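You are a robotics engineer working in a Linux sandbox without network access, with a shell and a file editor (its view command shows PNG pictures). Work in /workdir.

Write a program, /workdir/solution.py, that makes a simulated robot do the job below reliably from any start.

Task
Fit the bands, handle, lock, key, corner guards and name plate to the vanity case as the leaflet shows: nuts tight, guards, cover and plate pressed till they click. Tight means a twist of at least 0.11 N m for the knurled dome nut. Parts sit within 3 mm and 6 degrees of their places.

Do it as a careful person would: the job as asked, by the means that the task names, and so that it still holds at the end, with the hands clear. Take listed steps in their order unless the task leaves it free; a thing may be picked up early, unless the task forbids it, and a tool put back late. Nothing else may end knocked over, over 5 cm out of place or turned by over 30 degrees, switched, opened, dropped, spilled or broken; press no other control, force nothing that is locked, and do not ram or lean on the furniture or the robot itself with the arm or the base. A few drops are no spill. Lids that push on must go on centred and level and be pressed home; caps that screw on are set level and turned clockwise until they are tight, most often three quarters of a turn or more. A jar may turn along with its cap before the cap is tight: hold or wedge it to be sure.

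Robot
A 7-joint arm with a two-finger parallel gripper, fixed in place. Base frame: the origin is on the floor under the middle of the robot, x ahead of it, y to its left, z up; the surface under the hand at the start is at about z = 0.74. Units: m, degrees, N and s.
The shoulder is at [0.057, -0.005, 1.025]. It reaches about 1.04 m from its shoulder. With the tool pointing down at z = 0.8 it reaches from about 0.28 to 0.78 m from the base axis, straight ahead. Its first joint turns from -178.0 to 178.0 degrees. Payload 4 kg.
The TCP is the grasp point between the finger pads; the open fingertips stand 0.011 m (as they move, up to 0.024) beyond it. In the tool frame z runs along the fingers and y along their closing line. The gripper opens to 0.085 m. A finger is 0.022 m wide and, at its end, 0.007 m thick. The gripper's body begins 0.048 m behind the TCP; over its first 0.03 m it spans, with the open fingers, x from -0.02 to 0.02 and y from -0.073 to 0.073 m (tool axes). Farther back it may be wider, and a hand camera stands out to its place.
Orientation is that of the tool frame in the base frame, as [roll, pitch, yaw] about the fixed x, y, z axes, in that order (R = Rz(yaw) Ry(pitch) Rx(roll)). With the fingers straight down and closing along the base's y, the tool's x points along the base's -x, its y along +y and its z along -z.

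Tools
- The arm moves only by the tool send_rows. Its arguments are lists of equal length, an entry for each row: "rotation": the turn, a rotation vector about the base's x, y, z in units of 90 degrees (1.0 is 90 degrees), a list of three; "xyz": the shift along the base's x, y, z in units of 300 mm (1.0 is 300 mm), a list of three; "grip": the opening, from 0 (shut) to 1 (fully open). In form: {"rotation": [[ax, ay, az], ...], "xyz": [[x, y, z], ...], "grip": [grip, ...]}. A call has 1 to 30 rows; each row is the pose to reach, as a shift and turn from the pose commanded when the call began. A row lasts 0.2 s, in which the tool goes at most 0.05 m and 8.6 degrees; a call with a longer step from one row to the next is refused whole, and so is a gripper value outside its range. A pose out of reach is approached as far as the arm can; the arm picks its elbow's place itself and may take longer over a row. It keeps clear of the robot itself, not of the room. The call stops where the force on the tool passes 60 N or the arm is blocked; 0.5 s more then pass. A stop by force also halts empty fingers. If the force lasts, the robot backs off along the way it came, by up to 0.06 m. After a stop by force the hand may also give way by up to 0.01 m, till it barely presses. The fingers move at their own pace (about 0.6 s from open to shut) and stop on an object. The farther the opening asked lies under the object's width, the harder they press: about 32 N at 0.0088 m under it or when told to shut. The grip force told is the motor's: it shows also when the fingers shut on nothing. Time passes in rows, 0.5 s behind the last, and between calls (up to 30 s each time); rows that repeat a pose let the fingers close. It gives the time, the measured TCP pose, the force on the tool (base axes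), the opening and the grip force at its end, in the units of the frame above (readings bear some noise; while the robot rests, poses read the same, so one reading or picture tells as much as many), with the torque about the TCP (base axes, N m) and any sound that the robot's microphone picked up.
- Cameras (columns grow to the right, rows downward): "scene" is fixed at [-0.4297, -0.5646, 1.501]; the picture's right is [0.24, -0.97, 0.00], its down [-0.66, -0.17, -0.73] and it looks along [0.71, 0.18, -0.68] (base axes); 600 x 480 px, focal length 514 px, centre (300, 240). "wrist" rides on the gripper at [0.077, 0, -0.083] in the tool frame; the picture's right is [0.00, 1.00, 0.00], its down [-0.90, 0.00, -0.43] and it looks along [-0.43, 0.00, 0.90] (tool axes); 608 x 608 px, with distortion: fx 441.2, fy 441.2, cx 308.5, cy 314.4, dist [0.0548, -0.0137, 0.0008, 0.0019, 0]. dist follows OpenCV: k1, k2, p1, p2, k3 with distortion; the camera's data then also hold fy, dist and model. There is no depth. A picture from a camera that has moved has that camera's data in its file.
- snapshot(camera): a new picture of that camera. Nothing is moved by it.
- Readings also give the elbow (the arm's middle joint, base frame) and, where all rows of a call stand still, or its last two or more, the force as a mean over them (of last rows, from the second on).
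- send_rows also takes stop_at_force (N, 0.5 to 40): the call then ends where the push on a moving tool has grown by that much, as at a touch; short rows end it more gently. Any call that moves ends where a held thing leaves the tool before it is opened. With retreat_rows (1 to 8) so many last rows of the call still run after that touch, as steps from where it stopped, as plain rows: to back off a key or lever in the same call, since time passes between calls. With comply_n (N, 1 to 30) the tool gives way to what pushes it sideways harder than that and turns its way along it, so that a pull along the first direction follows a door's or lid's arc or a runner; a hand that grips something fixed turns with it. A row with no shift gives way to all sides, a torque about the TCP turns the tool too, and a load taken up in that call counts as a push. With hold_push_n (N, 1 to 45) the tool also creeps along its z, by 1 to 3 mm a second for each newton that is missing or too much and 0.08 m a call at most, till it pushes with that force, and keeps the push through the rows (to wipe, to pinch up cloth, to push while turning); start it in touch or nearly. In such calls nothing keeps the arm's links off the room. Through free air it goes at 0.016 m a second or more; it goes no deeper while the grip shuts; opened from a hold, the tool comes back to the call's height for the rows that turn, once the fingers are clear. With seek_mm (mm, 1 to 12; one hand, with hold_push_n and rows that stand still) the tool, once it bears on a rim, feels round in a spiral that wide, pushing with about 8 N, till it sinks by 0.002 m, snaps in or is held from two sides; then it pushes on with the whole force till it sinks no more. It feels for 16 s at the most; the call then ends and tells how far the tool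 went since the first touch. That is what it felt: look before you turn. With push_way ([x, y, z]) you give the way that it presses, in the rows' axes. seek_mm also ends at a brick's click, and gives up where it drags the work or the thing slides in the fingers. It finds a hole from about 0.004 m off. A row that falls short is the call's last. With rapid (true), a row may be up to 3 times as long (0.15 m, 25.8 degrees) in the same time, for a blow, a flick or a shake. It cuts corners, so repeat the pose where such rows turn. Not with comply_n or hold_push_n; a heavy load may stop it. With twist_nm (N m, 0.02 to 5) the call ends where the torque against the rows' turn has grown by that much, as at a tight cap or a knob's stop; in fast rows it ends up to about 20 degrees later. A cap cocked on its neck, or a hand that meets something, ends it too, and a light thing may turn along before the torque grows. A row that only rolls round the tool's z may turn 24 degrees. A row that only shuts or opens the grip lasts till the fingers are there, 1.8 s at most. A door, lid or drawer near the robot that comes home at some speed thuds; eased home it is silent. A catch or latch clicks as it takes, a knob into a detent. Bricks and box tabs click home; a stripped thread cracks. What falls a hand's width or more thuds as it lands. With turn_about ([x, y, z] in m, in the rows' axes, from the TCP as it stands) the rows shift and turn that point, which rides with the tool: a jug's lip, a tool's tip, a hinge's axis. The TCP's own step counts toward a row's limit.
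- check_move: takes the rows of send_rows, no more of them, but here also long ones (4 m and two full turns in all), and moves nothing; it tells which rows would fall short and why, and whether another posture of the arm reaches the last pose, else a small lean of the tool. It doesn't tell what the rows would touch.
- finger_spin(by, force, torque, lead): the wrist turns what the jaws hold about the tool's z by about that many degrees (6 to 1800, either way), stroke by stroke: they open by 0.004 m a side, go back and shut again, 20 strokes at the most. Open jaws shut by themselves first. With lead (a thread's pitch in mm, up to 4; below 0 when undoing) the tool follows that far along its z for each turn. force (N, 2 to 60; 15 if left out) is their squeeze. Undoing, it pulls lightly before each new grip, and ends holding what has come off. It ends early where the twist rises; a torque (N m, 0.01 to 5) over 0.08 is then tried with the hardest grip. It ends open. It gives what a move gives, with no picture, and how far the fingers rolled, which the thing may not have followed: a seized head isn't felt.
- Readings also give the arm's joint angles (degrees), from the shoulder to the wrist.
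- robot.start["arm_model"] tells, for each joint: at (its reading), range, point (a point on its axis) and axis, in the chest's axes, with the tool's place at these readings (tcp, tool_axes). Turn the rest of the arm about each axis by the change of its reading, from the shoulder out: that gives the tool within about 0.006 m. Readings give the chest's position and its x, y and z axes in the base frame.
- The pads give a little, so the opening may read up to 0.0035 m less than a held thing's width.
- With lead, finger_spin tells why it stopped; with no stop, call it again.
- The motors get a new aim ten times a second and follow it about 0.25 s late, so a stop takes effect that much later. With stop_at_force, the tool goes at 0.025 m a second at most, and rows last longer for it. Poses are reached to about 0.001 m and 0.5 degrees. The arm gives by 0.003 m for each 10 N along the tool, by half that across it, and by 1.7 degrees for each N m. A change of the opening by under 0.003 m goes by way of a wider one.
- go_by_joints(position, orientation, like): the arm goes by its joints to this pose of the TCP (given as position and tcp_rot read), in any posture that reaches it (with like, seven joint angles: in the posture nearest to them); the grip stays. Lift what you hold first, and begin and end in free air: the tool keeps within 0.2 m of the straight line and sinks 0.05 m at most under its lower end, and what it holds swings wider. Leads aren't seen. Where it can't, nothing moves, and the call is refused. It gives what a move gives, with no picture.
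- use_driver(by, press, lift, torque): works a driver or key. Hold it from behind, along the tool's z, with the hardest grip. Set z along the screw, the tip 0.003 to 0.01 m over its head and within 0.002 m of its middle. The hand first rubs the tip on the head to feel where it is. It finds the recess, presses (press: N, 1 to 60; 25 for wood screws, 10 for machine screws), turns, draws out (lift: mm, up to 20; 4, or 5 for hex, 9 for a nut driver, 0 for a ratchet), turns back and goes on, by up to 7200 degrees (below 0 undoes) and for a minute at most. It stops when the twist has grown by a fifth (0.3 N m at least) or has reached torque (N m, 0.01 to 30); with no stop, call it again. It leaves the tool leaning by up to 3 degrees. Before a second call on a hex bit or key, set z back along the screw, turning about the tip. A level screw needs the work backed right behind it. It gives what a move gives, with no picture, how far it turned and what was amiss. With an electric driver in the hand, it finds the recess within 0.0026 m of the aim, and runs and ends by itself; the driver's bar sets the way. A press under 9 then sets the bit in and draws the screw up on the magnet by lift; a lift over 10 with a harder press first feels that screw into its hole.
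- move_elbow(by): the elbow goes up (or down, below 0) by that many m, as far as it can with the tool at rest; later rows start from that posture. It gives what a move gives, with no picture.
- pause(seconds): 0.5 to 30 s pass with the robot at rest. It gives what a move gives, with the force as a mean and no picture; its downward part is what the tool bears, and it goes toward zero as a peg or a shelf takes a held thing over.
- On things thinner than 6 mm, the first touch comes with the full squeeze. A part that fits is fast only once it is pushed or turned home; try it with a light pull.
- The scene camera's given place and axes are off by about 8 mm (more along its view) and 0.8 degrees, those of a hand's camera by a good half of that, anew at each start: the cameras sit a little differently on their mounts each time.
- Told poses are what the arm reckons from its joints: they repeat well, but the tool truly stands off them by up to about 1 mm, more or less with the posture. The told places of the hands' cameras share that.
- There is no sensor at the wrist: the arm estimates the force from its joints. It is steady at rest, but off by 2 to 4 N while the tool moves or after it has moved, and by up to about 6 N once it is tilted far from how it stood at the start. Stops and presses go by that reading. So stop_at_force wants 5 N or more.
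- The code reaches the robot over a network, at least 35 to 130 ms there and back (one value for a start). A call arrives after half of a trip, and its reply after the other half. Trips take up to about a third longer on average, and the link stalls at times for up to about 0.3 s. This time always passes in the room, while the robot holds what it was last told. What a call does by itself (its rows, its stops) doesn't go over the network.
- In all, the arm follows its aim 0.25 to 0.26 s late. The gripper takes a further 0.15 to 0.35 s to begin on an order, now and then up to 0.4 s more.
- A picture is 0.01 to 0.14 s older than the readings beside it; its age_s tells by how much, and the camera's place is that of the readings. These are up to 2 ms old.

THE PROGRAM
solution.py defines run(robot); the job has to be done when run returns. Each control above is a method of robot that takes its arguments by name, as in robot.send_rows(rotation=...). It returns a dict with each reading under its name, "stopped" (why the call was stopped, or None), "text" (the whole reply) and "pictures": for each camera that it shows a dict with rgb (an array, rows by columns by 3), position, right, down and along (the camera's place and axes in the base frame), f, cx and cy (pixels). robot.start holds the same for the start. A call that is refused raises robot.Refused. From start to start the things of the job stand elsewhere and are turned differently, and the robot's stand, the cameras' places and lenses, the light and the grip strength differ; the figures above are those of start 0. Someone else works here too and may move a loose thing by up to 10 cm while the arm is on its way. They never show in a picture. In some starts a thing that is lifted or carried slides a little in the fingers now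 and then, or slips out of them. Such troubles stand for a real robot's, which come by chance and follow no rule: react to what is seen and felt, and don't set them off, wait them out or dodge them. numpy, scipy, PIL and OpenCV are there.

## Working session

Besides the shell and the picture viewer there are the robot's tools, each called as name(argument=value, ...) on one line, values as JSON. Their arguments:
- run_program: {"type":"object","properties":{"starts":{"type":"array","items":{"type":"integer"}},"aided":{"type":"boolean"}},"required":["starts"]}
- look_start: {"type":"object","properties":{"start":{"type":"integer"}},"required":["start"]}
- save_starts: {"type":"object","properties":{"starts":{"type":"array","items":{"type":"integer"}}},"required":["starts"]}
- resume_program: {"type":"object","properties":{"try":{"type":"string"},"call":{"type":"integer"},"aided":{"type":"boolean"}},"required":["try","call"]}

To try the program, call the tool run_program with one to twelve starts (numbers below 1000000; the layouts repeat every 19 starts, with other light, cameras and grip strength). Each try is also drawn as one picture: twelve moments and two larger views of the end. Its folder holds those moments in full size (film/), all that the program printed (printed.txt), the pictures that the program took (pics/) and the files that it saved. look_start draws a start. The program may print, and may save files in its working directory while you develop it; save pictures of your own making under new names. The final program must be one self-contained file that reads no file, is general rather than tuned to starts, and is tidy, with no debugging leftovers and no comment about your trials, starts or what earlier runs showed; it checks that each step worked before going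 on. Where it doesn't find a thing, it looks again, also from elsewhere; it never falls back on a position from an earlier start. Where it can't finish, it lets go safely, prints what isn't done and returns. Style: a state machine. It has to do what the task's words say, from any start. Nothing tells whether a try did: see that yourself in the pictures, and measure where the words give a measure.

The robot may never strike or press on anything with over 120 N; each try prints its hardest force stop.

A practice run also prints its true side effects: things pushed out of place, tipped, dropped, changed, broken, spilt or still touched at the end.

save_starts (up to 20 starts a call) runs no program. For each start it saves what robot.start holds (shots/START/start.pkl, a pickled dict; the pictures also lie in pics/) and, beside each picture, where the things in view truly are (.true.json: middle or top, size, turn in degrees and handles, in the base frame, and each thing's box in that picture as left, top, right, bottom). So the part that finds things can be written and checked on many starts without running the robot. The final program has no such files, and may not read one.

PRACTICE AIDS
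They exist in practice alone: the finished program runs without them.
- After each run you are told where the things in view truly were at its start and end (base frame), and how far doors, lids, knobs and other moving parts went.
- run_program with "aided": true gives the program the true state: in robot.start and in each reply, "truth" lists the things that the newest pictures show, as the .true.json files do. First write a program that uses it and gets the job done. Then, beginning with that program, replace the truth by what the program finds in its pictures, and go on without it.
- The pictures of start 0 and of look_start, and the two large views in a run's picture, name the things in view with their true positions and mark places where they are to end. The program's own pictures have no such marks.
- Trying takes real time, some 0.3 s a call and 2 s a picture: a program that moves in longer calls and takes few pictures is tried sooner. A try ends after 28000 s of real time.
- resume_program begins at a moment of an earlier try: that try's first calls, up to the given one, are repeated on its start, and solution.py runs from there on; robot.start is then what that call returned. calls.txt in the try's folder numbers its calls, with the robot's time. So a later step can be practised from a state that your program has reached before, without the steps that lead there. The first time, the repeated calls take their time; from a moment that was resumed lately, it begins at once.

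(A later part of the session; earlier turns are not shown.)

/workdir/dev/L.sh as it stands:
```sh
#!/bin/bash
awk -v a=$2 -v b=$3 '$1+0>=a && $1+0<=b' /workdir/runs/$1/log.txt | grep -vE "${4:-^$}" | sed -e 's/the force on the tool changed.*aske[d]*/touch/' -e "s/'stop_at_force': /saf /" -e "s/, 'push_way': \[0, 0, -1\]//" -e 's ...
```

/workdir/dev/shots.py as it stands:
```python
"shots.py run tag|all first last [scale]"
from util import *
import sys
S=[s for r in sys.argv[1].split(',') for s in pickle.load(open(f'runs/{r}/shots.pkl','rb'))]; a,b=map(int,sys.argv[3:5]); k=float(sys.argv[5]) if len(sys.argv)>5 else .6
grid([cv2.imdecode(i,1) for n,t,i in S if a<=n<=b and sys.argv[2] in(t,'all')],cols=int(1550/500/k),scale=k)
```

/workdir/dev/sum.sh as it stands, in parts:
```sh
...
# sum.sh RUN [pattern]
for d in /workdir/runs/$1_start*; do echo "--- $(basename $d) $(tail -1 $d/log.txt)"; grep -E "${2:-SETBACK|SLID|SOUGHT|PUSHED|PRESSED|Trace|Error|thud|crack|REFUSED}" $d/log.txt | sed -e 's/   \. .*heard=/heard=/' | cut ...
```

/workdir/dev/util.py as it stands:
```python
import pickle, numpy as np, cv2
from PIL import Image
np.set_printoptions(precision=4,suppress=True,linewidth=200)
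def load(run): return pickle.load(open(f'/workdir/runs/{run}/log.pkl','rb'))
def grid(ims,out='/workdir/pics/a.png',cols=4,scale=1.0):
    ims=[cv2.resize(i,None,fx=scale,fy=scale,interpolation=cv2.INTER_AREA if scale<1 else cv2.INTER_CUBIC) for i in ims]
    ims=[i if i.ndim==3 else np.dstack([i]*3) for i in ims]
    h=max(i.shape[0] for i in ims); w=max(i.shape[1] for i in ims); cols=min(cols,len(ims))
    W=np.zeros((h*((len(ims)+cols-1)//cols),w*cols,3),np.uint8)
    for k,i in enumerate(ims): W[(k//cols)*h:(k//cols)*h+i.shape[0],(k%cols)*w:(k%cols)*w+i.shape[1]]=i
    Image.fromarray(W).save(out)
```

run_program(starts=[10,13,5,6,7,8,11,12,14,15,16,18])

```text
start 10: the program ran to its end; ended at 545 s after 334 calls; force stops 0; side effects: none; picture: runs/021_start10/film.png
truly, at the start (base frame, m): red vanity case middle [0.416, -0.416, 0.794], turned -135.0 degrees; tan leather band middle [0.602, 0.013, 0.76], turned -123.0 degrees; tan leather band middle [0.569, -0.037, 0.76], turned -123.0 degrees; tan leather handle middle [0.419, -0.062, 0.752], turned 40.0 degrees; brass handle bridge middle [0.591, -0.216, 0.764], turned 173.0 degrees; brass handle bridge middle [0.266, -0.172, 0.746], turned -134.0 degrees; steel lock barrel middle [0.289, -0.362, 0.75], turned -144.0 degrees; small case key middle [0.042, -0.58, 0.767], turned -132.0 degrees; steel handle saddle middle [0.686, -0.107, 0.762], turned -123.0 degrees; steel handle saddle middle [0.716, -0.061, 0.762], turned -123.0 degrees; brass corner guard middle [0.193, -0.161, 0.749], turned -117.0 degrees; brass corner guard middle [0.315, -0.551, 0.756], turned 82.0 degrees; knurled dome nut middle [0.204, -0.466, 0.757], turned -70.0 degrees; knurled dome nut middle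 [-0.001, -0.419, 0.757], turned 136.0 degrees; knurled dome nut middle [0.004, -0.702, 0.748], turned 61.0 degrees; knurled dome nut middle [0.286, -0.709, 0.748], turned -46.0 degrees
truly, at the end (base frame, m): red vanity case middle [0.416, -0.416, 0.794], turned -135.0 degrees; tan leather band middle [0.367, -0.465, 0.827], turned -135.0 degrees; tan leather band middle [0.465, -0.366, 0.827], turned -135.0 degrees; tan leather handle middle [0.419, -0.062, 0.752], turned 40.0 degrees; brass handle bridge middle [0.591, -0.216, 0.764], turned 173.0 degrees; brass handle bridge middle [0.266, -0.172, 0.746], turned -134.0 degrees; steel lock barrel middle [0.289, -0.362, 0.75], turned -144.0 degrees; small case key middle [0.042, -0.58, 0.767], turned -132.0 degrees; steel handle saddle middle [0.465, -0.365, 0.833], turned -135.0 degrees; steel handle saddle middle [0.367, -0.466, 0.833], turned -135.0 degrees; brass corner guard middle [0.268, -0.462, 0.823], turned 135.0 degrees; brass corner guard middle [0.564, -0.37, 0.823], turned -45.0 degrees; knurled dome nut middle [0.205, -0.466, 0.757], turned -70.0 degrees; knurled dome nut middle [-0.001, -0.419, 0.757], turned 136.0 degrees; knurled dome nut middle [0.004, -0.702, 0.748], turned 61.0 degrees; knurled dome nut middle [0.286, -0.709, 0.748], turned -46.0 degrees
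Giving up: there is no way to take the handle.
Not done: handle, bridge, bridge, nut, nut, nut, nut, lock barrel, name plate, lock cover, key

start 13: the program ran to its end; ended at 1791 s after 879 calls; force stops 0; side effects: none; picture: runs/021_start13/film.png
truly, at the start (base frame, m): red vanity case middle [0.421, -0.372, 0.794], turned -58.0 degrees; tan leather band middle [0.618, -0.009, 0.76], turned -144.0 degrees; tan leather band middle [0.57, -0.044, 0.76], turned -144.0 degrees; tan leather handle middle [0.728, -0.257, 0.764], turned 45.0 degrees; brass handle bridge middle [0.802, -0.036, 0.746], turned 170.0 degrees; brass handle bridge middle [0.452, -0.173, 0.746], turned -139.0 degrees; steel lock barrel middle [0.153, -0.306, 0.75], turned -61.0 degrees; small case key middle [0.106, -0.593, 0.767], turned -136.0 degrees; steel handle saddle middle [0.654, -0.151, 0.762], turned -144.0 degrees; steel handle saddle middle [0.699, -0.118, 0.762], turned -144.0 degrees; brass corner guard middle [0.299, -0.428, 0.755], turned 36.0 degrees; brass corner guard middle [0.32, -0.617, 0.753], turned -90.0 degrees; knurled dome nut middle [0.195, -0.695, 0.757], turned 175.0 degrees; knurled dome nut middle [0.47, -0.711, 0.748], turned 13.0 degrees; knurled dome nut middle [0.32, -0.797, 0.748], turned 129.0 degrees; knurled dome nut middle [0.438, -0.749, 0.748], turned -15.0 degrees
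truly, at the end (base frame, m): red vanity case middle [0.418, -0.373, 0.794], turned -57.0 degrees; tan leather band middle [0.381, -0.314, 0.827], turned 123.0 degrees; tan leather band middle [0.456, -0.431, 0.827], turned 123.0 degrees; tan leather handle middle [0.418, -0.373, 0.856], turned -58.0 degrees; brass handle bridge middle [0.456, -0.432, 0.843], turned 121.0 degrees; brass handle bridge middle [0.381, -0.315, 0.843], turned 122.0 degrees; steel lock barrel middle [0.371, -0.404, 0.835], turned -57.0 degrees; small case key middle [0.372, -0.404, 0.853], turned -57.0 degrees; steel handle saddle middle [0.381, -0.315, 0.833], turned 123.0 degrees; steel handle saddle middle [0.456, -0.431, 0.833], turned 123.0 degrees; brass corner guard middle [0.553, -0.45, 0.823], turned -57.0 degrees; brass corner guard middle [0.431, -0.528, 0.823], turned -147.0 degrees; knurled dome nut middle [0.357, -0.329, 0.849], turned -82.0 degrees; knurled dome nut middle [0.479, -0.417, 0.849], turned -80.0 degrees; knurled dome nut middle [0.404, -0.299, 0.849], turned 56.0 degrees; knurled dome nut middle [0.432, -0.447, 0.849], turned -61.0 degrees

start 5: the program ran to its end; ended at 1741 s after 833 calls; force stops 0; side effects: none; picture: runs/021_start5/film.png
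truly, at the start (base frame, m): red vanity case middle [0.338, -0.342, 0.794], turned -52.0 degrees; tan leather band middle [0.73, -0.026, 0.76], turned -132.0 degrees; tan leather band middle [0.689, -0.07, 0.76], turned -132.0 degrees; tan leather handle middle [0.56, -0.191, 0.775], turned 88.0 degrees; brass handle bridge middle [0.583, -0.327, 0.746], turned -57.0 degrees; brass handle bridge middle [0.751, 0.038, 0.751], turned -19.0 degrees; steel lock barrel middle [-0.039, -0.59, 0.75], turned -42.0 degrees; small case key middle [0.105, -0.586, 0.767], turned -135.0 degrees; steel handle saddle middle [0.793, -0.159, 0.762], turned -132.0 degrees; steel handle saddle middle [0.83, -0.118, 0.762], turned -132.0 degrees; brass corner guard middle [0.03, -0.429, 0.749], turned 31.0 degrees; brass corner guard middle [0.058, -0.649, 0.749], turned 180.0 degrees; knurled dome nut middle [0.171, -0.674, 0.757], turned 141.0 degrees; knurled dome nut middle [0.403, -0.627, 0.748], turned 68.0 degrees; knurled dome nut middle [0.191, -0.645, 0.757], turned -140.0 degrees; knurled dome nut middle [-0.02, -0.467, 0.748], turned -90.0 degrees
truly, at the end (base frame, m): red vanity case middle [0.336, -0.343, 0.794], turned -52.0 degrees; tan leather band middle [0.293, -0.287, 0.827], turned 128.0 degrees; tan leather band middle [0.38, -0.397, 0.827], turned 128.0 degrees; tan leather handle middle [0.336, -0.342, 0.856], turned -52.0 degrees; brass handle bridge middle [0.294, -0.288, 0.843], turned -52.0 degrees; brass handle bridge middle [0.38, -0.398, 0.843], turned -53.0 degrees; steel lock barrel middle [0.292, -0.378, 0.835], turned -52.0 degrees; small case key middle [0.506, -0.242, 0.749], turned -84.0 degrees; steel handle saddle middle [0.293, -0.288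, 0.833], turned 128.0 degrees; steel handle saddle middle [0.379, -0.397, 0.833], turned 128.0 degrees; brass corner guard middle [0.364, -0.496, 0.823], turned -141.0 degrees; brass corner guard middle [0.308, -0.19, 0.823], turned 39.0 degrees; knurled dome nut middle [0.357, -0.415, 0.849], turned -79.0 degrees; knurled dome nut middle [0.401, -0.381, 0.849], turned 96.0 degrees; knurled dome nut middle [0.315, -0.271, 0.849], turned -153.0 degrees; knurled dome nut middle [0.271, -0.305, 0.849], turned 71.0 degrees
Giving up: there is nothing to set the part down on.
Not done: key

start 6: the program ran to its end; ended at 1887 s after 953 calls; force stops 0; side effects: none; picture: runs/021_start6/film.png
truly, at the start (base frame, m): red vanity case middle [0.36, -0.283, 0.794], turned -91.0 degrees; tan leather band middle [0.631, 0.012, 0.76], turned -135.0 degrees; tan leather band middle [0.589, -0.03, 0.76], turned -135.0 degrees; tan leather handle middle [0.524, -0.092, 0.782], turned -45.0 degrees; brass handle bridge middle [0.537, -0.48, 0.746], turned 150.0 degrees; brass handle bridge middle [0.791, -0.018, 0.746], turned 161.0 degrees; steel lock barrel middle [0.26, -0.474, 0.759], turned -99.0 degrees; small case key middle [0.105, -0.586, 0.767], turned -135.0 degrees; steel handle saddle middle [0.689, -0.123, 0.762], turned -135.0 degrees; steel handle saddle middle [0.728, -0.084, 0.762], turned -135.0 degrees; brass corner guard middle [0.475, -0.45, 0.749], turned 176.0 degrees; brass corner guard middle [0.05, -0.588, 0.758], turned 29.0 degrees; knurled dome nut middle [0.433, -0.62, 0.748], turned -32.0 degrees; knurled dome nut middle [0.122, -0.317, 0.748], turned -44.0 degrees; knurled dome nut middle [0.046, -0.719, 0.748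], turned -128.0 degrees; knurled dome nut middle [0.373, -0.801, 0.748], turned 101.0 degrees
truly, at the end (base frame, m): red vanity case middle [0.359, -0.282, 0.794], turned -92.0 degrees; tan leather band middle [0.36, -0.212, 0.827], turned -92.0 degrees; tan leather band middle [0.357, -0.353, 0.827], turned -91.0 degrees; tan leather handle middle [0.359, -0.283, 0.856], turned -92.0 degrees; brass handle bridge middle [0.36, -0.212, 0.843], turned 86.0 degrees; brass handle bridge middle [0.357, -0.353, 0.843], turned 86.0 degrees; steel lock barrel middle [0.303, -0.281, 0.835], turned -92.0 degrees; small case key middle [0.302, -0.28, 0.853], turned -92.0 degrees; steel handle saddle middle [0.36, -0.213, 0.833], turned -92.0 degrees; steel handle saddle middle [0.357, -0.353, 0.833], turned -91.0 degrees; brass corner guard middle [0.436, -0.147, 0.823], turned -2.0 degrees; brass corner guard middle [0.291, -0.143, 0.823], turned 88.0 degrees; knurled dome nut middle [0.333, -0.212, 0.849], turned 80.0 degrees; knurled dome nut middle [0.389, -0.213, 0.849], turned -99.0 degrees; knurled dome nut middle [0.329, -0.352, 0.849], turned 161.0 degrees; knurled dome nut middle [0.385, -0.353, 0.849], turned 72.0 degrees

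start 7: the program ran to its end; ended at 1660 s after 803 calls; force stops 0; side effects: none; picture: runs/021_start7/film.png
truly, at the start (base frame, m): red vanity case middle [0.487, -0.486, 0.794], turned -135.0 degrees; tan leather band middle [0.628, -0.03, 0.76], turned -125.0 degrees; tan leather band middle [0.594, -0.079, 0.76], turned -125.0 degrees; tan leather handle middle [0.617, -0.291, 0.77], turned 140.0 degrees; brass handle bridge middle [0.462, -0.159, 0.762], turned -145.0 degrees; brass handle bridge middle [0.725, -0.22, 0.759], turned 66.0 degrees; steel lock barrel middle [0.136, -0.686, 0.759], turned 99.0 degrees; small case key middle [0.105, -0.657, 0.767], turned -135.0 degrees; steel handle saddle middle [0.708, -0.153, 0.762], turned -125.0 degrees; steel handle saddle middle [0.739, -0.108, 0.762], turned -125.0 degrees; brass corner guard middle [0.331, -0.356, 0.749], turned -44.0 degrees; brass corner guard middle [0.07, -0.761, 0.749], turned 6.0 degrees; knurled dome nut middle [0.224, -0.343, 0.748], turned 90.0 degrees; knurled dome nut middle [0.058, -0.581, 0.757], turned 149.0 degrees; knurled dome nut middle [-0.086, -0.627, 0.748], turned 156.0 degrees; knurled dome nut middle [0.008, -0.51, 0.748], turned 178.0 degrees
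truly, at the end (base frame, m): red vanity case middle [0.485, -0.484, 0.794], turned -135.0 degrees; tan leather band middle [0.435, -0.533, 0.827], turned -135.0 degrees; tan leather band middle [0.534, -0.433, 0.827], turned -134.0 degrees; tan leather handle middle [0.486, -0.484, 0.856], turned -135.0 degrees; brass handle bridge middle [0.535, -0.435, 0.843], turned 44.0 degrees; brass handle bridge middle [0.436, -0.535, 0.843], turned -135.0 degrees; steel lock barrel middle [0.445, -0.445, 0.835], turned -134.0 degrees; small case key middle [0.445, -0.446, 0.853], turned -135.0 degrees; steel handle saddle middle [0.534, -0.434, 0.833], turned -135.0 degrees; steel handle saddle middle [0.436, -0.533, 0.833], turned -135.0 degrees; brass corner guard middle [0.53, -0.335, 0.823], turned 45.0 degrees; brass corner guard middle [0.44, -0.633, 0.823], turned -134.0 degrees; knurled dome nut middle [0.416, -0.514, 0.849], turned 16.0 degrees; knurled dome nut middle [0.456, -0.554, 0.849], turned 108.0 degrees; knurled dome nut middle [0.514, -0.415, 0.849], turned 49.0 degrees; knurled dome nut middle [0.554, -0.454, 0.849], turned 38.0 degrees

start 8: the program ran to its end; ended at 1614 s after 778 calls; force stops 0; side effects: none; picture: runs/021_start8/film.png
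truly, at the start (base frame, m): red vanity case middle [0.381, -0.451, 0.794], turned -135.0 degrees; tan leather band middle [0.548, 0.01, 0.76], turned -138.0 degrees; tan leather band middle [0.503, -0.03, 0.76], turned -138.0 degrees; tan leather handle middle [0.204, -0.217, 0.764], turned -138.0 degrees; brass handle bridge middle [0.321, -0.219, 0.746], turned -66.0 degrees; brass handle bridge middle [0.39, 0.01, 0.753], turned -15.0 degrees; steel lock barrel middle [0.019, -0.54, 0.759], turned 91.0 degrees; small case key middle [-0.001, -0.621, 0.767], turned -135.0 degrees; steel handle saddle middle [0.597, -0.128, 0.762], turned -138.0 degrees; steel handle saddle middle [0.638, -0.092, 0.762], turned -138.0 degrees; brass corner guard middle [0.268, -0.358, 0.749], turned -141.0 degrees; brass corner guard middle [0.165, -0.472, 0.749], turned -9.0 degrees; knurled dome nut middle [0.252, -0.68, 0.748], turned -180.0 degrees; knurled dome nut middle [0.115, -0.4, 0.748], turned 42.0 degrees; knurled dome nut middle [0.284, -0.625, 0.748], turned -153.0 degrees; knurled dome nut middle [-0.111, -0.609, 0.748], turned 137.0 degrees
truly, at the end (base frame, m): red vanity case middle [0.378, -0.45, 0.794], turned -135.0 degrees; tan leather band middle [0.428, -0.4, 0.827], turned -135.0 degrees; tan leather band middle [0.329, -0.498, 0.827], turned -135.0 degrees; tan leather handle middle [0.378, -0.449, 0.856], turned 45.0 degrees; brass handle bridge middle [0.429, -0.401, 0.843], turned -135.0 degrees; brass handle bridge middle [0.329, -0.499, 0.843], turned 44.0 degrees; steel lock barrel middle [0.338, -0.41, 0.835], turned -135.0 degrees; small case key middle [0.339, -0.411, 0.853], turned -135.0 degrees; steel handle saddle middle [0.427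, -0.4, 0.833], turned -135.0 degrees; steel handle saddle middle [0.329, -0.498, 0.833], turned -135.0 degrees; brass corner guard middle [0.23, -0.495, 0.823], turned 134.0 degrees; brass corner guard middle [0.527, -0.404, 0.823], turned -46.0 degrees; knurled dome nut middle [0.309, -0.479, 0.849], turned -102.0 degrees; knurled dome nut middle [0.448, -0.42, 0.849], turned 4.0 degrees; knurled dome nut middle [0.408, -0.38, 0.849], turned -136.0 degrees; knurled dome nut middle [0.348, -0.519, 0.849], turned -11.0 degrees

start 11: the program ran to its end; ended at 1508 s after 731 calls; force stops 0; side effects: none; picture: runs/021_start11/film.png
truly, at the start (base frame, m): red vanity case middle [0.416, -0.416, 0.794], turned -135.0 degrees; tan leather band middle [0.559, 0.003, 0.76], turned -134.0 degrees; tan leather band middle [0.517, -0.041, 0.76], turned -134.0 degrees; tan leather handle middle [0.515, -0.162, 0.782], turned 134.0 degrees; brass handle bridge middle [0.692, -0.003, 0.746], turned 150.0 degrees; brass handle bridge middle [0.361, -0.116, 0.753], turned 20.0 degrees; steel lock barrel middle [0.284, -0.725, 0.75], turned 155.0 degrees; small case key middle [0.033, -0.586, 0.767], turned -135.0 degrees; steel handle saddle middle [0.618, -0.132, 0.762], turned -134.0 degrees; steel handle saddle middle [0.656, -0.092, 0.762], turned -134.0 degrees; brass corner guard middle [0.29, -0.239, 0.749], turned 138.0 degrees; brass corner guard middle [0.101, -0.465, 0.758], turned 50.0 degrees; knurled dome nut middle [0.234, -0.333, 0.748], turned -74.0 degrees; knurled dome nut middle [0.307, -0.347, 0.748], turned -108.0 degrees; knurled dome nut middle [0.192, -0.39, 0.748], turned 167.0 degrees; knurled dome nut middle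 [0.315, -0.636, 0.748], turned 147.0 degrees
truly, at the end (base frame, m): red vanity case middle [0.415, -0.412, 0.794], turned -135.0 degrees; tan leather band middle [0.465, -0.363, 0.827], turned -135.0 degrees; tan leather band middle [0.365, -0.461, 0.827], turned -134.0 degrees; tan leather handle middle [0.415, -0.412, 0.856], turned -135.0 degrees; brass handle bridge middle [0.466, -0.362, 0.843], turned -135.0 degrees; brass handle bridge middle [0.367, -0.462, 0.843], turned 44.0 degrees; steel lock barrel middle [0.376, -0.372, 0.835], turned -135.0 degrees; small case key middle [0.376, -0.371, 0.853], turned 45.0 degrees; steel handle saddle middle [0.465, -0.361, 0.833], turned -135.0 degrees; steel handle saddle middle [0.365, -0.461, 0.833], turned -134.0 degrees; brass corner guard middle [0.461, -0.263, 0.823], turned 45.0 degrees; brass corner guard middle [0.267, -0.458, 0.823], turned 135.0 degrees; knurled dome nut middle [0.445, -0.342, 0.849], turned -139.0 degrees; knurled dome nut middle [0.346, -0.442, 0.849], turned -16.0 degrees; knurled dome nut middle [0.484, -0.382, 0.849], turned -25.0 degrees; knurled dome nut middle [0.386, -0.481, 0.849], turned -2.0 degrees

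start 12: the program ran to its end; ended at 556 s after 352 calls; force stops 0; side effects: none; picture: runs/021_start12/film.png
truly, at the start (base frame, m): red vanity case middle [0.487, -0.416, 0.794], turned -135.0 degrees; tan leather band middle [0.638, 0.005, 0.76], turned -129.0 degrees; tan leather band middle [0.6, -0.041, 0.76], turned -129.0 degrees; tan leather handle middle [0.691, -0.294, 0.774], turned 126.0 degrees; brass handle bridge middle [0.315, -0.285, 0.746], turned -80.0 degrees; brass handle bridge middle [0.441, -0.213, 0.746], turned 148.0 degrees; steel lock barrel middle [0.193, -0.299, 0.75], turned -68.0 degrees; small case key middle [0.105, -0.586, 0.767], turned -135.0 degrees; steel handle saddle middle [0.709, -0.123, 0.762], turned -129.0 degrees; steel handle saddle middle [0.744, -0.08, 0.762], turned -129.0 degrees; brass corner guard middle [0.335, -0.658, 0.749], turned -61.0 degrees; brass corner guard middle [-0.034, -0.493, 0.749], turned 112.0 degrees; knurled dome nut middle [0.51, -0.232, 0.748], turned 7.0 degrees; knurled dome nut middle [0.13, -0.312, 0.748], turned 146.0 degrees; knurled dome nut middle [0.094, -0.338, 0.748], turned 121.0 degrees; knurled dome nut middle [0.04, -0.419, 0.748], turned -133.0 degrees
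truly, at the end (base frame, m): red vanity case middle [0.487, -0.416, 0.794], turned -135.0 degrees; tan leather band middle [0.548, -0.337, 0.827], turned 45.0 degrees; tan leather band middle [0.537, -0.366, 0.827], turned -135.0 degrees; tan leather handle middle [0.691, -0.294, 0.774], turned 126.0 degrees; brass handle bridge middle [0.315, -0.285, 0.746], turned -80.0 degrees; brass handle bridge middle [0.441, -0.213, 0.746], turned 148.0 degrees; steel lock barrel middle [0.193, -0.299, 0.75], turned -68.0 degrees; small case key middle [0.105, -0.586, 0.767], turned -135.0 degrees; steel handle saddle middle [0.709, -0.123, 0.762], turned -129.0 degrees; steel handle saddle middle [0.744, -0.08, 0.762], turned -129.0 degrees; brass corner guard middle [0.533, -0.267, 0.823], turned 45.0 degrees; brass corner guard middle [0.635, -0.369, 0.823], turned -44.0 degrees; knurled dome nut middle [0.51, -0.232, 0.748], turned 7.0 degrees; knurled dome nut middle [0.13, -0.312, 0.748], turned 146.0 degrees; knurled dome nut middle [0.094, -0.338, 0.748], turned 121.0 degrees; knurled dome nut middle [0.04, -0.419, 0.748], turned -133.0 degrees
Giving up: the fingers have missed the band.
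Not done: band, saddle, saddle, handle, bridge, bridge, nut, nut, nut, nut, lock barrel, name plate, lock cover, key

start 14: the program ran to its end; ended at 1822 s after 872 calls; force stops 0; side effects: none; picture: runs/021_start14/film.png
truly, at the start (base frame, m): red vanity case middle [0.522, -0.38, 0.794], turned -135.0 degrees; tan leather band middle [0.688, 0.021, 0.76], turned -136.0 degrees; tan leather band middle [0.645, -0.021, 0.76], turned -136.0 degrees; tan leather handle middle [0.411, -0.182, 0.764], turned 123.0 degrees; brass handle bridge middle [0.859, -0.037, 0.746], turned -108.0 degrees; brass handle bridge middle [0.774, -0.244, 0.751], turned 29.0 degrees; steel lock barrel middle [0.346, -0.261, 0.75], turned -139.0 degrees; small case key middle [0.141, -0.55, 0.767], turned -135.0 degrees; steel handle saddle middle [0.743, -0.114, 0.762], turned -136.0 degrees; steel handle saddle middle [0.782, -0.076, 0.762], turned -136.0 degrees; brass corner guard middle [0.417, -0.297, 0.749], turned 134.0 degrees; brass corner guard middle [-0.022, -0.482, 0.749], turned 166.0 degrees; knurled dome nut middle [0.139, -0.467, 0.757], turned -154.0 degrees; knurled dome nut middle [0.071, -0.598, 0.748], turned -174.0 degrees; knurled dome nut middle [0.085, -0.367, 0.748], turned 47.0 degrees; knurled dome nut middle [0.272, -0.233, 0.748], turned 162.0 degrees
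truly, at the end (base frame, m): red vanity case middle [0.521, -0.378, 0.794], turned -135.0 degrees; tan leather band middle [0.47, -0.427, 0.827], turned -134.0 degrees; tan leather band middle [0.569, -0.328, 0.827], turned -135.0 degrees; tan leather handle middle [0.521, -0.377, 0.856], turned 45.0 degrees; brass handle bridge middle [0.571, -0.329, 0.843], turned 44.0 degrees; brass handle bridge middle [0.472, -0.427, 0.843], turned -135.0 degrees; steel lock barrel middle [0.481, -0.338, 0.835], turned 45.0 degrees; small case key middle [0.481, -0.339, 0.853], turned -135.0 degrees; steel handle saddle middle [0.569, -0.328, 0.833], turned -135.0 degrees; steel handle saddle middle [0.471, -0.427, 0.833], turned -134.0 degrees; brass corner guard middle [0.475, -0.526, 0.823], turned -135.0 degrees; brass corner guard middle [0.669, -0.332, 0.823], turned -46.0 degrees; knurled dome nut middle [0.491, -0.447, 0.849], turned 151.0 degrees; knurled dome nut middle [0.451, -0.407, 0.849], turned 59.0 degrees; knurled dome nut middle [0.59, -0.348, 0.849], turned -58.0 degrees; knurled dome nut middle [0.55, -0.308, 0.849], turned 48.0 degrees

start 15: the program ran to its end; ended at 1621 s after 767 calls; force stops 0; side effects: none; picture: runs/021_start15/film.png
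truly, at the start (base frame, m): red vanity case middle [0.487, -0.416, 0.794], turned -135.0 degrees; tan leather band middle [0.608, 0.008, 0.76], turned -135.0 degrees; tan leather band middle [0.565, -0.034, 0.76], turned -135.0 degrees; tan leather handle middle [0.372, -0.152, 0.769], turned -131.0 degrees; brass handle bridge middle [0.644, -0.288, 0.752], turned -3.0 degrees; brass handle bridge middle [0.723, 0.047, 0.746], turned 168.0 degrees; steel lock barrel middle [-0.035, -0.683, 0.75], turned 133.0 degrees; small case key middle [0.101, -0.566, 0.767], turned -134.0 degrees; steel handle saddle middle [0.665, -0.127, 0.762], turned -135.0 degrees; steel handle saddle middle [0.704, -0.088, 0.762], turned -135.0 degrees; brass corner guard middle [0.346, -0.648, 0.749], turned -36.0 degrees; brass corner guard middle [0.29, -0.247, 0.749], turned -155.0 degrees; knurled dome nut middle [-0.015, -0.575, 0.748], turned -142.0 degrees; knurled dome nut middle [0.398, -0.587, 0.748], turned 151.0 degrees; knurled dome nut middle [0.095, -0.701, 0.748], turned 141.0 degrees; knurled dome nut middle [0.164, -0.349, 0.757], turned -16.0 degrees
truly, at the end (base frame, m): red vanity case middle [0.485, -0.414, 0.794], turned -135.0 degrees; tan leather band middle [0.435, -0.463, 0.827], turned -135.0 degrees; tan leather band middle [0.534, -0.364, 0.827], turned -135.0 degrees; tan leather handle middle [0.485, -0.414, 0.856], turned 45.0 degrees; brass handle bridge middle [0.437, -0.464, 0.843], turned -135.0 degrees; brass handle bridge middle [0.535, -0.365, 0.843], turned -136.0 degrees; steel lock barrel middle [0.446, -0.375, 0.835], turned -135.0 degrees; small case key middle [0.445, -0.374, 0.853], turned 45.0 degrees; steel handle saddle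 middle [0.534, -0.364, 0.833], turned -135.0 degrees; steel handle saddle middle [0.435, -0.463, 0.833], turned -135.0 degrees; brass corner guard middle [0.633, -0.368, 0.823], turned -45.0 degrees; brass corner guard middle [0.53, -0.266, 0.823], turned 45.0 degrees; knurled dome nut middle [0.514, -0.345, 0.849], turned 105.0 degrees; knurled dome nut middle [0.554, -0.384, 0.849], turned 156.0 degrees; knurled dome nut middle [0.416, -0.444, 0.849], turned 47.0 degrees; knurled dome nut middle [0.455, -0.484, 0.849], turned -20.0 degrees

start 16: the program ran to its end; ended at 1557 s after 716 calls; force stops 0; side effects: none; picture: runs/021_start16/film.png
truly, at the start (base frame, m): red vanity case middle [0.451, -0.38, 0.794], turned -135.0 degrees; tan leather band middle [0.584, 0.065, 0.76], turned -131.0 degrees; tan leather band middle [0.545, 0.019, 0.76], turned -131.0 degrees; tan leather handle middle [0.723, -0.106, 0.77], turned 60.0 degrees; brass handle bridge middle [0.641, -0.285, 0.746], turned -128.0 degrees; brass handle bridge middle [0.302, -0.279, 0.746], turned 36.0 degrees; steel lock barrel middle [0.236, -0.378, 0.75], turned 150.0 degrees; small case key middle [0.07, -0.551, 0.767], turned -135.0 degrees; steel handle saddle middle [0.651, -0.066, 0.762], turned -131.0 degrees; steel handle saddle middle [0.687, -0.024, 0.762], turned -131.0 degrees; brass corner guard middle [0.014, -0.578, 0.754], turned -106.0 degrees; brass corner guard middle [0.104, -0.569, 0.758], turned -117.0 degrees; knurled dome nut middle [0.0, -0.417, 0.757], turned 117.0 degrees; knurled dome nut middle [0.206, -0.627, 0.757], turned 6.0 degrees; knurled dome nut middle [0.217, -0.435, 0.757], turned 99.0 degrees; knurled dome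 nut middle [0.28, -0.634, 0.748], turned 68.0 degrees
truly, at the end (base frame, m): red vanity case middle [0.45, -0.377, 0.794], turned -135.0 degrees; tan leather band middle [0.401, -0.426, 0.827], turned -135.0 degrees; tan leather band middle [0.499, -0.327, 0.827], turned -135.0 degrees; tan leather handle middle [0.45, -0.376, 0.856], turned -135.0 degrees; brass handle bridge middle [0.5, -0.328, 0.843], turned 45.0 degrees; brass handle bridge middle [0.401, -0.427, 0.843], turned -137.0 degrees; steel lock barrel middle [0.411, -0.338, 0.835], turned -135.0 degrees; small case key middle [0.411, -0.338, 0.853], turned -135.0 degrees; steel handle saddle middle [0.499, -0.327, 0.833], turned -135.0 degrees; steel handle saddle middle [0.4, -0.426, 0.833], turned -135.0 degrees; brass corner guard middle [0.404, -0.525, 0.823], turned -135.0 degrees; brass corner guard middle [0.302, -0.423, 0.823], turned 135.0 degrees; knurled dome nut middle [0.381, -0.407, 0.849], turned 94.0 degrees; knurled dome nut middle [0.42, -0.446, 0.849], turned -153.0 degrees; knurled dome nut middle [0.48, -0.308, 0.849], turned -43.0 degrees; knurled dome nut middle [0.52, -0.347, 0.849], turned -129.0 degrees

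start 18: the program ran to its end; ended at 505 s after 330 calls; force stops 0; side effects: none; picture: runs/021_start18/film.png
truly, at the start (base frame, m): red vanity case middle [0.404, -0.322, 0.794], turned 34.0 degrees; tan leather band middle [0.581, 0.067, 0.76], turned -134.0 degrees; tan leather band middle [0.54, 0.024, 0.76], turned -134.0 degrees; tan leather handle middle [0.413, -0.019, 0.769], turned 125.0 degrees; brass handle bridge middle [0.693, 0.076, 0.746], turned 13.0 degrees; brass handle bridge middle [0.602, -0.126, 0.764], turned -134.0 degrees; steel lock barrel middle [0.337, -0.55, 0.75], turned 179.0 degrees; small case key middle [0.07, -0.551, 0.767], turned -135.0 degrees; steel handle saddle middle [0.641, -0.068, 0.762], turned -134.0 degrees; steel handle saddle middle [0.679, -0.028, 0.762], turned -134.0 degrees; brass corner guard middle [0.246, -0.391, 0.755], turned 121.0 degrees; brass corner guard middle [0.075, -0.661, 0.749], turned 126.0 degrees; knurled dome nut middle [0.185, -0.661, 0.757], turned -75.0 degrees; knurled dome nut middle [0.342, -0.615, 0.748], turned -103.0 degrees; knurled dome nut middle [0.151, -0.294, 0.748], turned 93.0 degrees; knurled dome nut middle [0.477, -0.498, 0.748], turned 139.0 degrees
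truly, at the end (base frame, m): red vanity case middle [0.404, -0.322, 0.794], turned 34.0 degrees; tan leather band middle [0.581, 0.067, 0.76], turned -134.0 degrees; tan leather band middle [0.54, 0.024, 0.76], turned -134.0 degrees; tan leather handle middle [0.413, -0.019, 0.769], turned 125.0 degrees; brass handle bridge middle [0.693, 0.076, 0.746], turned 13.0 degrees; brass handle bridge middle [0.602, -0.126, 0.764], turned -134.0 degrees; steel lock barrel middle [0.337, -0.55, 0.75], turned 179.0 degrees; small case key middle [0.07, -0.551, 0.767], turned -135.0 degrees; steel handle saddle middle [0.641, -0.068, 0.762], turned -134.0 degrees; steel handle saddle middle [0.679, -0.028, 0.762], turned -134.0 degrees; brass corner guard middle [0.246, -0.391, 0.755], turned 121.0 degrees; brass corner guard middle [0.477, -0.185, 0.823], turned 34.0 degrees; knurled dome nut middle [0.185, -0.661, 0.757], turned -75.0 degrees; knurled dome nut middle [0.342, -0.615, 0.748], turned -103.0 degrees; knurled dome nut middle [0.151, -0.294, 0.748], turned 93.0 degrees; knurled dome nut middle [0.477, -0.498, 0.748], turned 139.0 degrees
Giving up: a corner guard is not to be seen.
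Not done: corner guard, band, band, saddle, saddle, handle, bridge, bridge, nut, nut, nut, nut, lock barrel, name plate, lock cover, key
```

```bash
cd /workdir; for s in 13 6 7 8 11 14 15 16; do echo "--- $s $(tail -1 runs/021_start$s/log.txt)"; grep -E "SETBACK|SLID|SOUGHT|PRESSED|Trace|Error|thud|crack|REFUSED|ANEW" runs/021_start$s/log.txt | sed -e 's/   \. .*heard=/ heard=/' | cut -c1-110; done
```

```text
--- 13 879 1791s cpu 126.254 mem (253 3090)
167 305s SETBACK PICK corner guard the fingers have missed the corner guard
260 447s SLID saddle
643 1338s SETBACK PICK nut the fingers have met something
656 1355s SETBACK PICK nut the fingers have met something
--- 6 953 1887s cpu 143.604 mem (253 3429)
313 548s SOUGHT handle [-1.22 -0.86 -2.97 | -0.2 0.8 0.7] 0 
338 585s SLID bridge
364 623s SLID bridge
685 1390s SETBACK PICK nut the part has slipped out of the fingers
839 1707s SOUGHT lock cover [0.17 0.15 -1.09 | 0.3 -0.1 -0.1] 1 stopped in row 4: it sank and bears again, or 
871 1754s SETBACK VERIFY key the key does not sit in its place
886 1773s SLID key
891 1788s SOUGHT key [-4.35 -0.47 2.60 | -0.0 1.4 0.1] 0 stopped in row 4: it sank and bears again, or is held
900 1802s SETBACK VERIFY key the key does not sit in its place
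905 1810s SETBACK PLAN key there is no way to take the key
922 1835s SLID key
927 1848s SOUGHT key [3.43 0.53 -1.07 | -0.6 -1.3 -0.8] 0 stopped in row 4: it sank and bears again, or is hel
--- 7 803 1660s cpu 112.346 mem (256 2313)
762 1600s SOUGHT lock cover [0.04 0.98 -1.86 | 0.3 0.1 -0.2] 1 stopped in row 4: it sank and bears again, or i
--- 8 778 1614s cpu 116.271 mem (257 2141)
343 568s SETBACK PICK nut the nut has been moved
592 1238s SETBACK INSPECT nut the nut is not where it was
741 1559s SOUGHT lock cover [0.19 -0.47 -0.99 | -0.4 -0.2 0.0] 1 stopped in row 4: it sank and bears again, or
--- 11 731 1508s cpu 103.685 mem (261 2508)
246 412s SOUGHT handle [-1.22 -1.71 -1.00 | 0.4 0.4 0.4] 0 
671 1416s SOUGHT lock cover [-0.20 -0.33 0.96 | -0.2 0.3 -0.3] 0 stopped in row 4: it sank and bears again, or
--- 14 872 1822s cpu 150.610 mem (245 3256)
97 208s SETBACK PICK corner guard the corner guard is not in the fingers
99 210s SETBACK SEARCH corner guard the part has slipped out of the fingers
154 325s SETBACK PICK corner guard the corner guard has been moved
341 627s SOUGHT handle [-2.49 -1.82 0.46 | 0.5 0.3 -0.4] 0 
351 638s SETBACK VERIFY handle the handle does not sit in its place
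835 1770s SOUGHT lock cover [-0.09 0.92 -1.74 | 0.5 0.2 0.3] 1 stopped in row 4: it sank and bears again, or i
--- 15 767 1620s cpu 106.728 mem (257 1949)
--- 16 716 1557s cpu 100.406 mem (253 2876)
253 454s SOUGHT handle [1.42 -1.39 0.61 | 0.3 -1.0 -0.2] 0 
680 1505s SOUGHT lock cover [-0.32 -1.07 -1.65 | -0.9 -0.0 -0.5] 1 stopped in row 4: it sank and bears again, 
704 1542s SOUGHT key [-0.63 -0.44 -0.16 | -0.0 0.2 -0.0] 0 stopped in row 4: it sank and bears again, or is he
```

```bash
cd /workdir && for s in 12 18 5; do echo "--- $s $(tail -1 runs/021_start$s/log.txt)"; grep -E "SETBACK|SLID|SOUGHT|PRESSED|Trace|Error|thud|crack|REFUSED|ANEW" runs/021_start$s/log.txt | sed -e 's/   \. .*heard=/ heard=/' | cut -c1-110 | head -16; done
```

```text
--- 12 352 556s cpu 85.026 mem (254 1640)
45 108s SETBACK PICK corner guard the fingers have met something
208 368s SETBACK ALIGN band the part has slipped out of the fingers
228 395s SETBACK PICK band the fingers have missed the band
244 415s SETBACK PICK band the fingers have missed the band
261 441s SETBACK PICK band the fingers have missed the band
277 460s SETBACK PICK band the fingers have missed the band
290 477s SETBACK PICK band the fingers have met something
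303 495s SETBACK PICK band the fingers have met something
319 515s SETBACK PICK band the fingers have missed the band
335 535s SETBACK PICK band the fingers have missed the band
351 555s SETBACK PICK band the fingers have missed the band
--- 18 330 505s cpu 55.428 mem (253 1426)
131 260s SETBACK SEARCH corner guard a corner guard is not to be seen
153 286s SETBACK SEARCH corner guard a corner guard is not to be seen
175 314s SETBACK SEARCH corner guard a corner guard is not to be seen
197 340s SETBACK SEARCH corner guard a corner guard is not to be seen
219 368s SETBACK SEARCH corner guard a corner guard is not to be seen
241 395s SETBACK SEARCH corner guard a corner guard is not to be seen
263 422s SETBACK SEARCH corner guard a corner guard is not to be seen
285 450s SETBACK SEARCH corner guard a corner guard is not to be seen
307 477s SETBACK SEARCH corner guard a corner guard is not to be seen
329 504s SETBACK SEARCH corner guard a corner guard is not to be seen
--- 5 833 1741s cpu 104.083 mem (256 2689)
267 474s SLID handle
433 807s  heard=thud
433 807s SETBACK ALIGN nut the part has slipped out of the fingers
678 1461s SLID lock barrel
749 1571s SOUGHT lock cover [0.01 -0.71 -1.28 | -0.3 -0.1 0.1] 1 stopped in row 4: it sank and bears again, or
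768 1601s SLID key
770 1602s SLID key
770 1602s SETBACK ALIGN key the key cannot be fitted as it is held
774 1608s SETBACK ALIGN key the key cannot be fitted as it is held
780 1623s SETBACK SET_ASIDE key there is nothing to set the part down on
787 1640s SETBACK SET_ASIDE key there is nothing to set the part down on
794 1656s SETBACK SET_ASIDE key there is nothing to set the part down on
801 1672s SETBACK SET_ASIDE key there is nothing to set the part down on
808 1688s SETBACK SET_ASIDE key there is nothing to set the part down on
815 1704s SETBACK SET_ASIDE key there is nothing to set the part down on
822 1720s SETBACK SET_ASIDE key there is nothing to set the part down on
```

```bash
cd /workdir && dev/L.sh 021_start12 199 229 'refine|mem' 150 | grep -v "^ " | cut -c1-150; ./py dev/shots.py 021_start12 all 205 228 0.6
```

```text
199 354s match band Fit(0.76 4263 [638.0 4.9 758.7 y51.2 t0.7])
199 354s == PLAN band
199 354s grasp band 28.000 [-0.0 0.0 21.6 y-90.0 t180.0] 40.000 0.000 0.000 [70.00 0.00 0.00 | 0.0 0.0 0.0] [436.8 -465.3 823.9 y45.1 t0.0]
199 354s == PICK band
200 356s    . rows 1  w40.4 F [-0.4 -2.8 -0.7] z896.9 q -5,33,-14,93,20,45,26 
201 359s    . rows 13  w40.4 F [-0.7 -2.6 -0.3] z815.1 q 1,49,2,75,-2,55,-37 
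202 359s before grasp Fit(0.68 7079 [638.1 5.0 758.6 y51.1 t0.0]) (0.782 2815.461)
203 360s    . rows 1  w40.4 F [-0.8 -1.7 -0.3] z798.3 q 1,50,2,75,-2,53,-37 
204 361s    . rows 5 {saf 8} w40.4 F [-0.2 -2.  -0.9] z779.1 q 1,51,2,76,-2,51,-37 
204 361s at grasp [-0.66 0.31 1.07 | -0.1 0.0 -0.1]
205 362s    . rows 1  w28.1 F [-1.1 -1.   0. ] z779.2 q 1,51,2,76,-2,51,-37 
206 364s    . rows 7 {saf 8} w28.1 F [-0.1 -1.8 -1.3] z810.0 q 2,49,2,75,-2,55,-37 
206 364s == ALIGN band
207 366s    . rows 4  w28.1 F [-0.5 -0.3 -3.3] z909.3 q 2,42,3,68,-2,68,-37 
208 368s    . go_by_joints 0  w15.9 F [-3.8 -4.4 -2.9] z911.1 q -36,44,1,64,-1,71,-5  thing left the tool; the commanded pose is now the measured o
208 368s SETBACK ALIGN band the part has slipped out of the fingers
208 368s == RECOVER band
209 369s    . pause 0 {'seconds': 0.5} w18.0 F [-0.1 -2.4 -0.9] z911.2 q -35,44,1,64,-1,71,-6 
209 369s == CHOOSE band
209 369s == SEARCH band
210 371s    . rows 6  w18.0 F [-1.1 -2.4 -0.1] z1052.9 q -36,20,0,82,0,60,0 
211 373s    . rows 1  w84.8 F [-0.1 -1.2 -0.7] z1053.5 q -36,20,0,82,0,60,0 
213 375s    . rows 8  w84.8 F [-1.  -0.5 -0.4] z1037.2 q -56,31,4,70,-27,76,-14 
215 379s    . rows 15  w84.8 F [ 0.  -2.3 -0.6] z1038.1 q -14,31,0,70,25,75,15 
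216 379s stock 
216 379s == CHOOSE band
216 379s == INSPECT band
217 383s    . rows 5  w84.8 F [-1.4 -1.6  0.4] z952.9 q -46,22,-10,102,7,32,42 
219 385s    . rows 8  w84.8 F [-0.7 -1.1 -1.1] z967.0 q -37,42,0,58,0,79,0 
220 385s match band Fit(0.69 4294 [535.3 -366.4 828.9 y45.1 t0.5])
220 385s == PLAN band
220 385s grasp band 28.000 [-0.0 0.0 21.6 y-90.0 t180.0] 40.000 0.000 0.000 [70.00 0.00 0.00 | 0.0 0.0 0.0] [436.8 -465.3 823.9 y45.1 t0.0]
220 385s == PICK band
221 387s    . rows 1  w40.0 F [-1.  -1.4 -1.8] z966.9 q -37,42,0,58,0,79,0 
222 389s    . rows 3  w40.0 F [-1.2 -2.   0. ] z885.8 q -36,47,3,64,-2,68,-6 
223 389s before grasp Fit(0.62 7033 [535.7 -366.7 827.4 y45.1 t0.0]) (0.766 2761.483)
224 390s    . rows 1  w40.0 F [-2.4 -2.1 -1.3] z867.1 q -36,48,2,65,-2,66,-5 
225 391s    . rows 5 {saf 8} w40.0 F [-0.9 -0.4  2.7] z851.2 q -36,49,2,67,-2,63,-5 
226 392s    . rows 1  w30.8 F [-0.3  0.2  2.1] z852.1 q -36,49,2,67,-2,63,-5 
227 394s    . rows 2 {saf 5} w30.0 F [-2.  -1.6 -0.7] z852.2 q -36,49,2,67,-2,63,-5 in row 2: touch
227 394s at grasp [-0.05 -0.46 -3.27 | -0.0 0.0 -0.2]
228 395s    . rows 1  w18.0 F [-0.2  0.4  1.1] z853.3 q -36,49,2,66,-2,64,-5 
228 395s SETBACK PICK band the fingers have missed the band
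228 395s == RECOVER band
229 396s    . pause 0 {'seconds': 0.5} w18.0 F [-0.5  0.5  1.3] z853.3 q -36,49,2,66,-2,64,-5 
```

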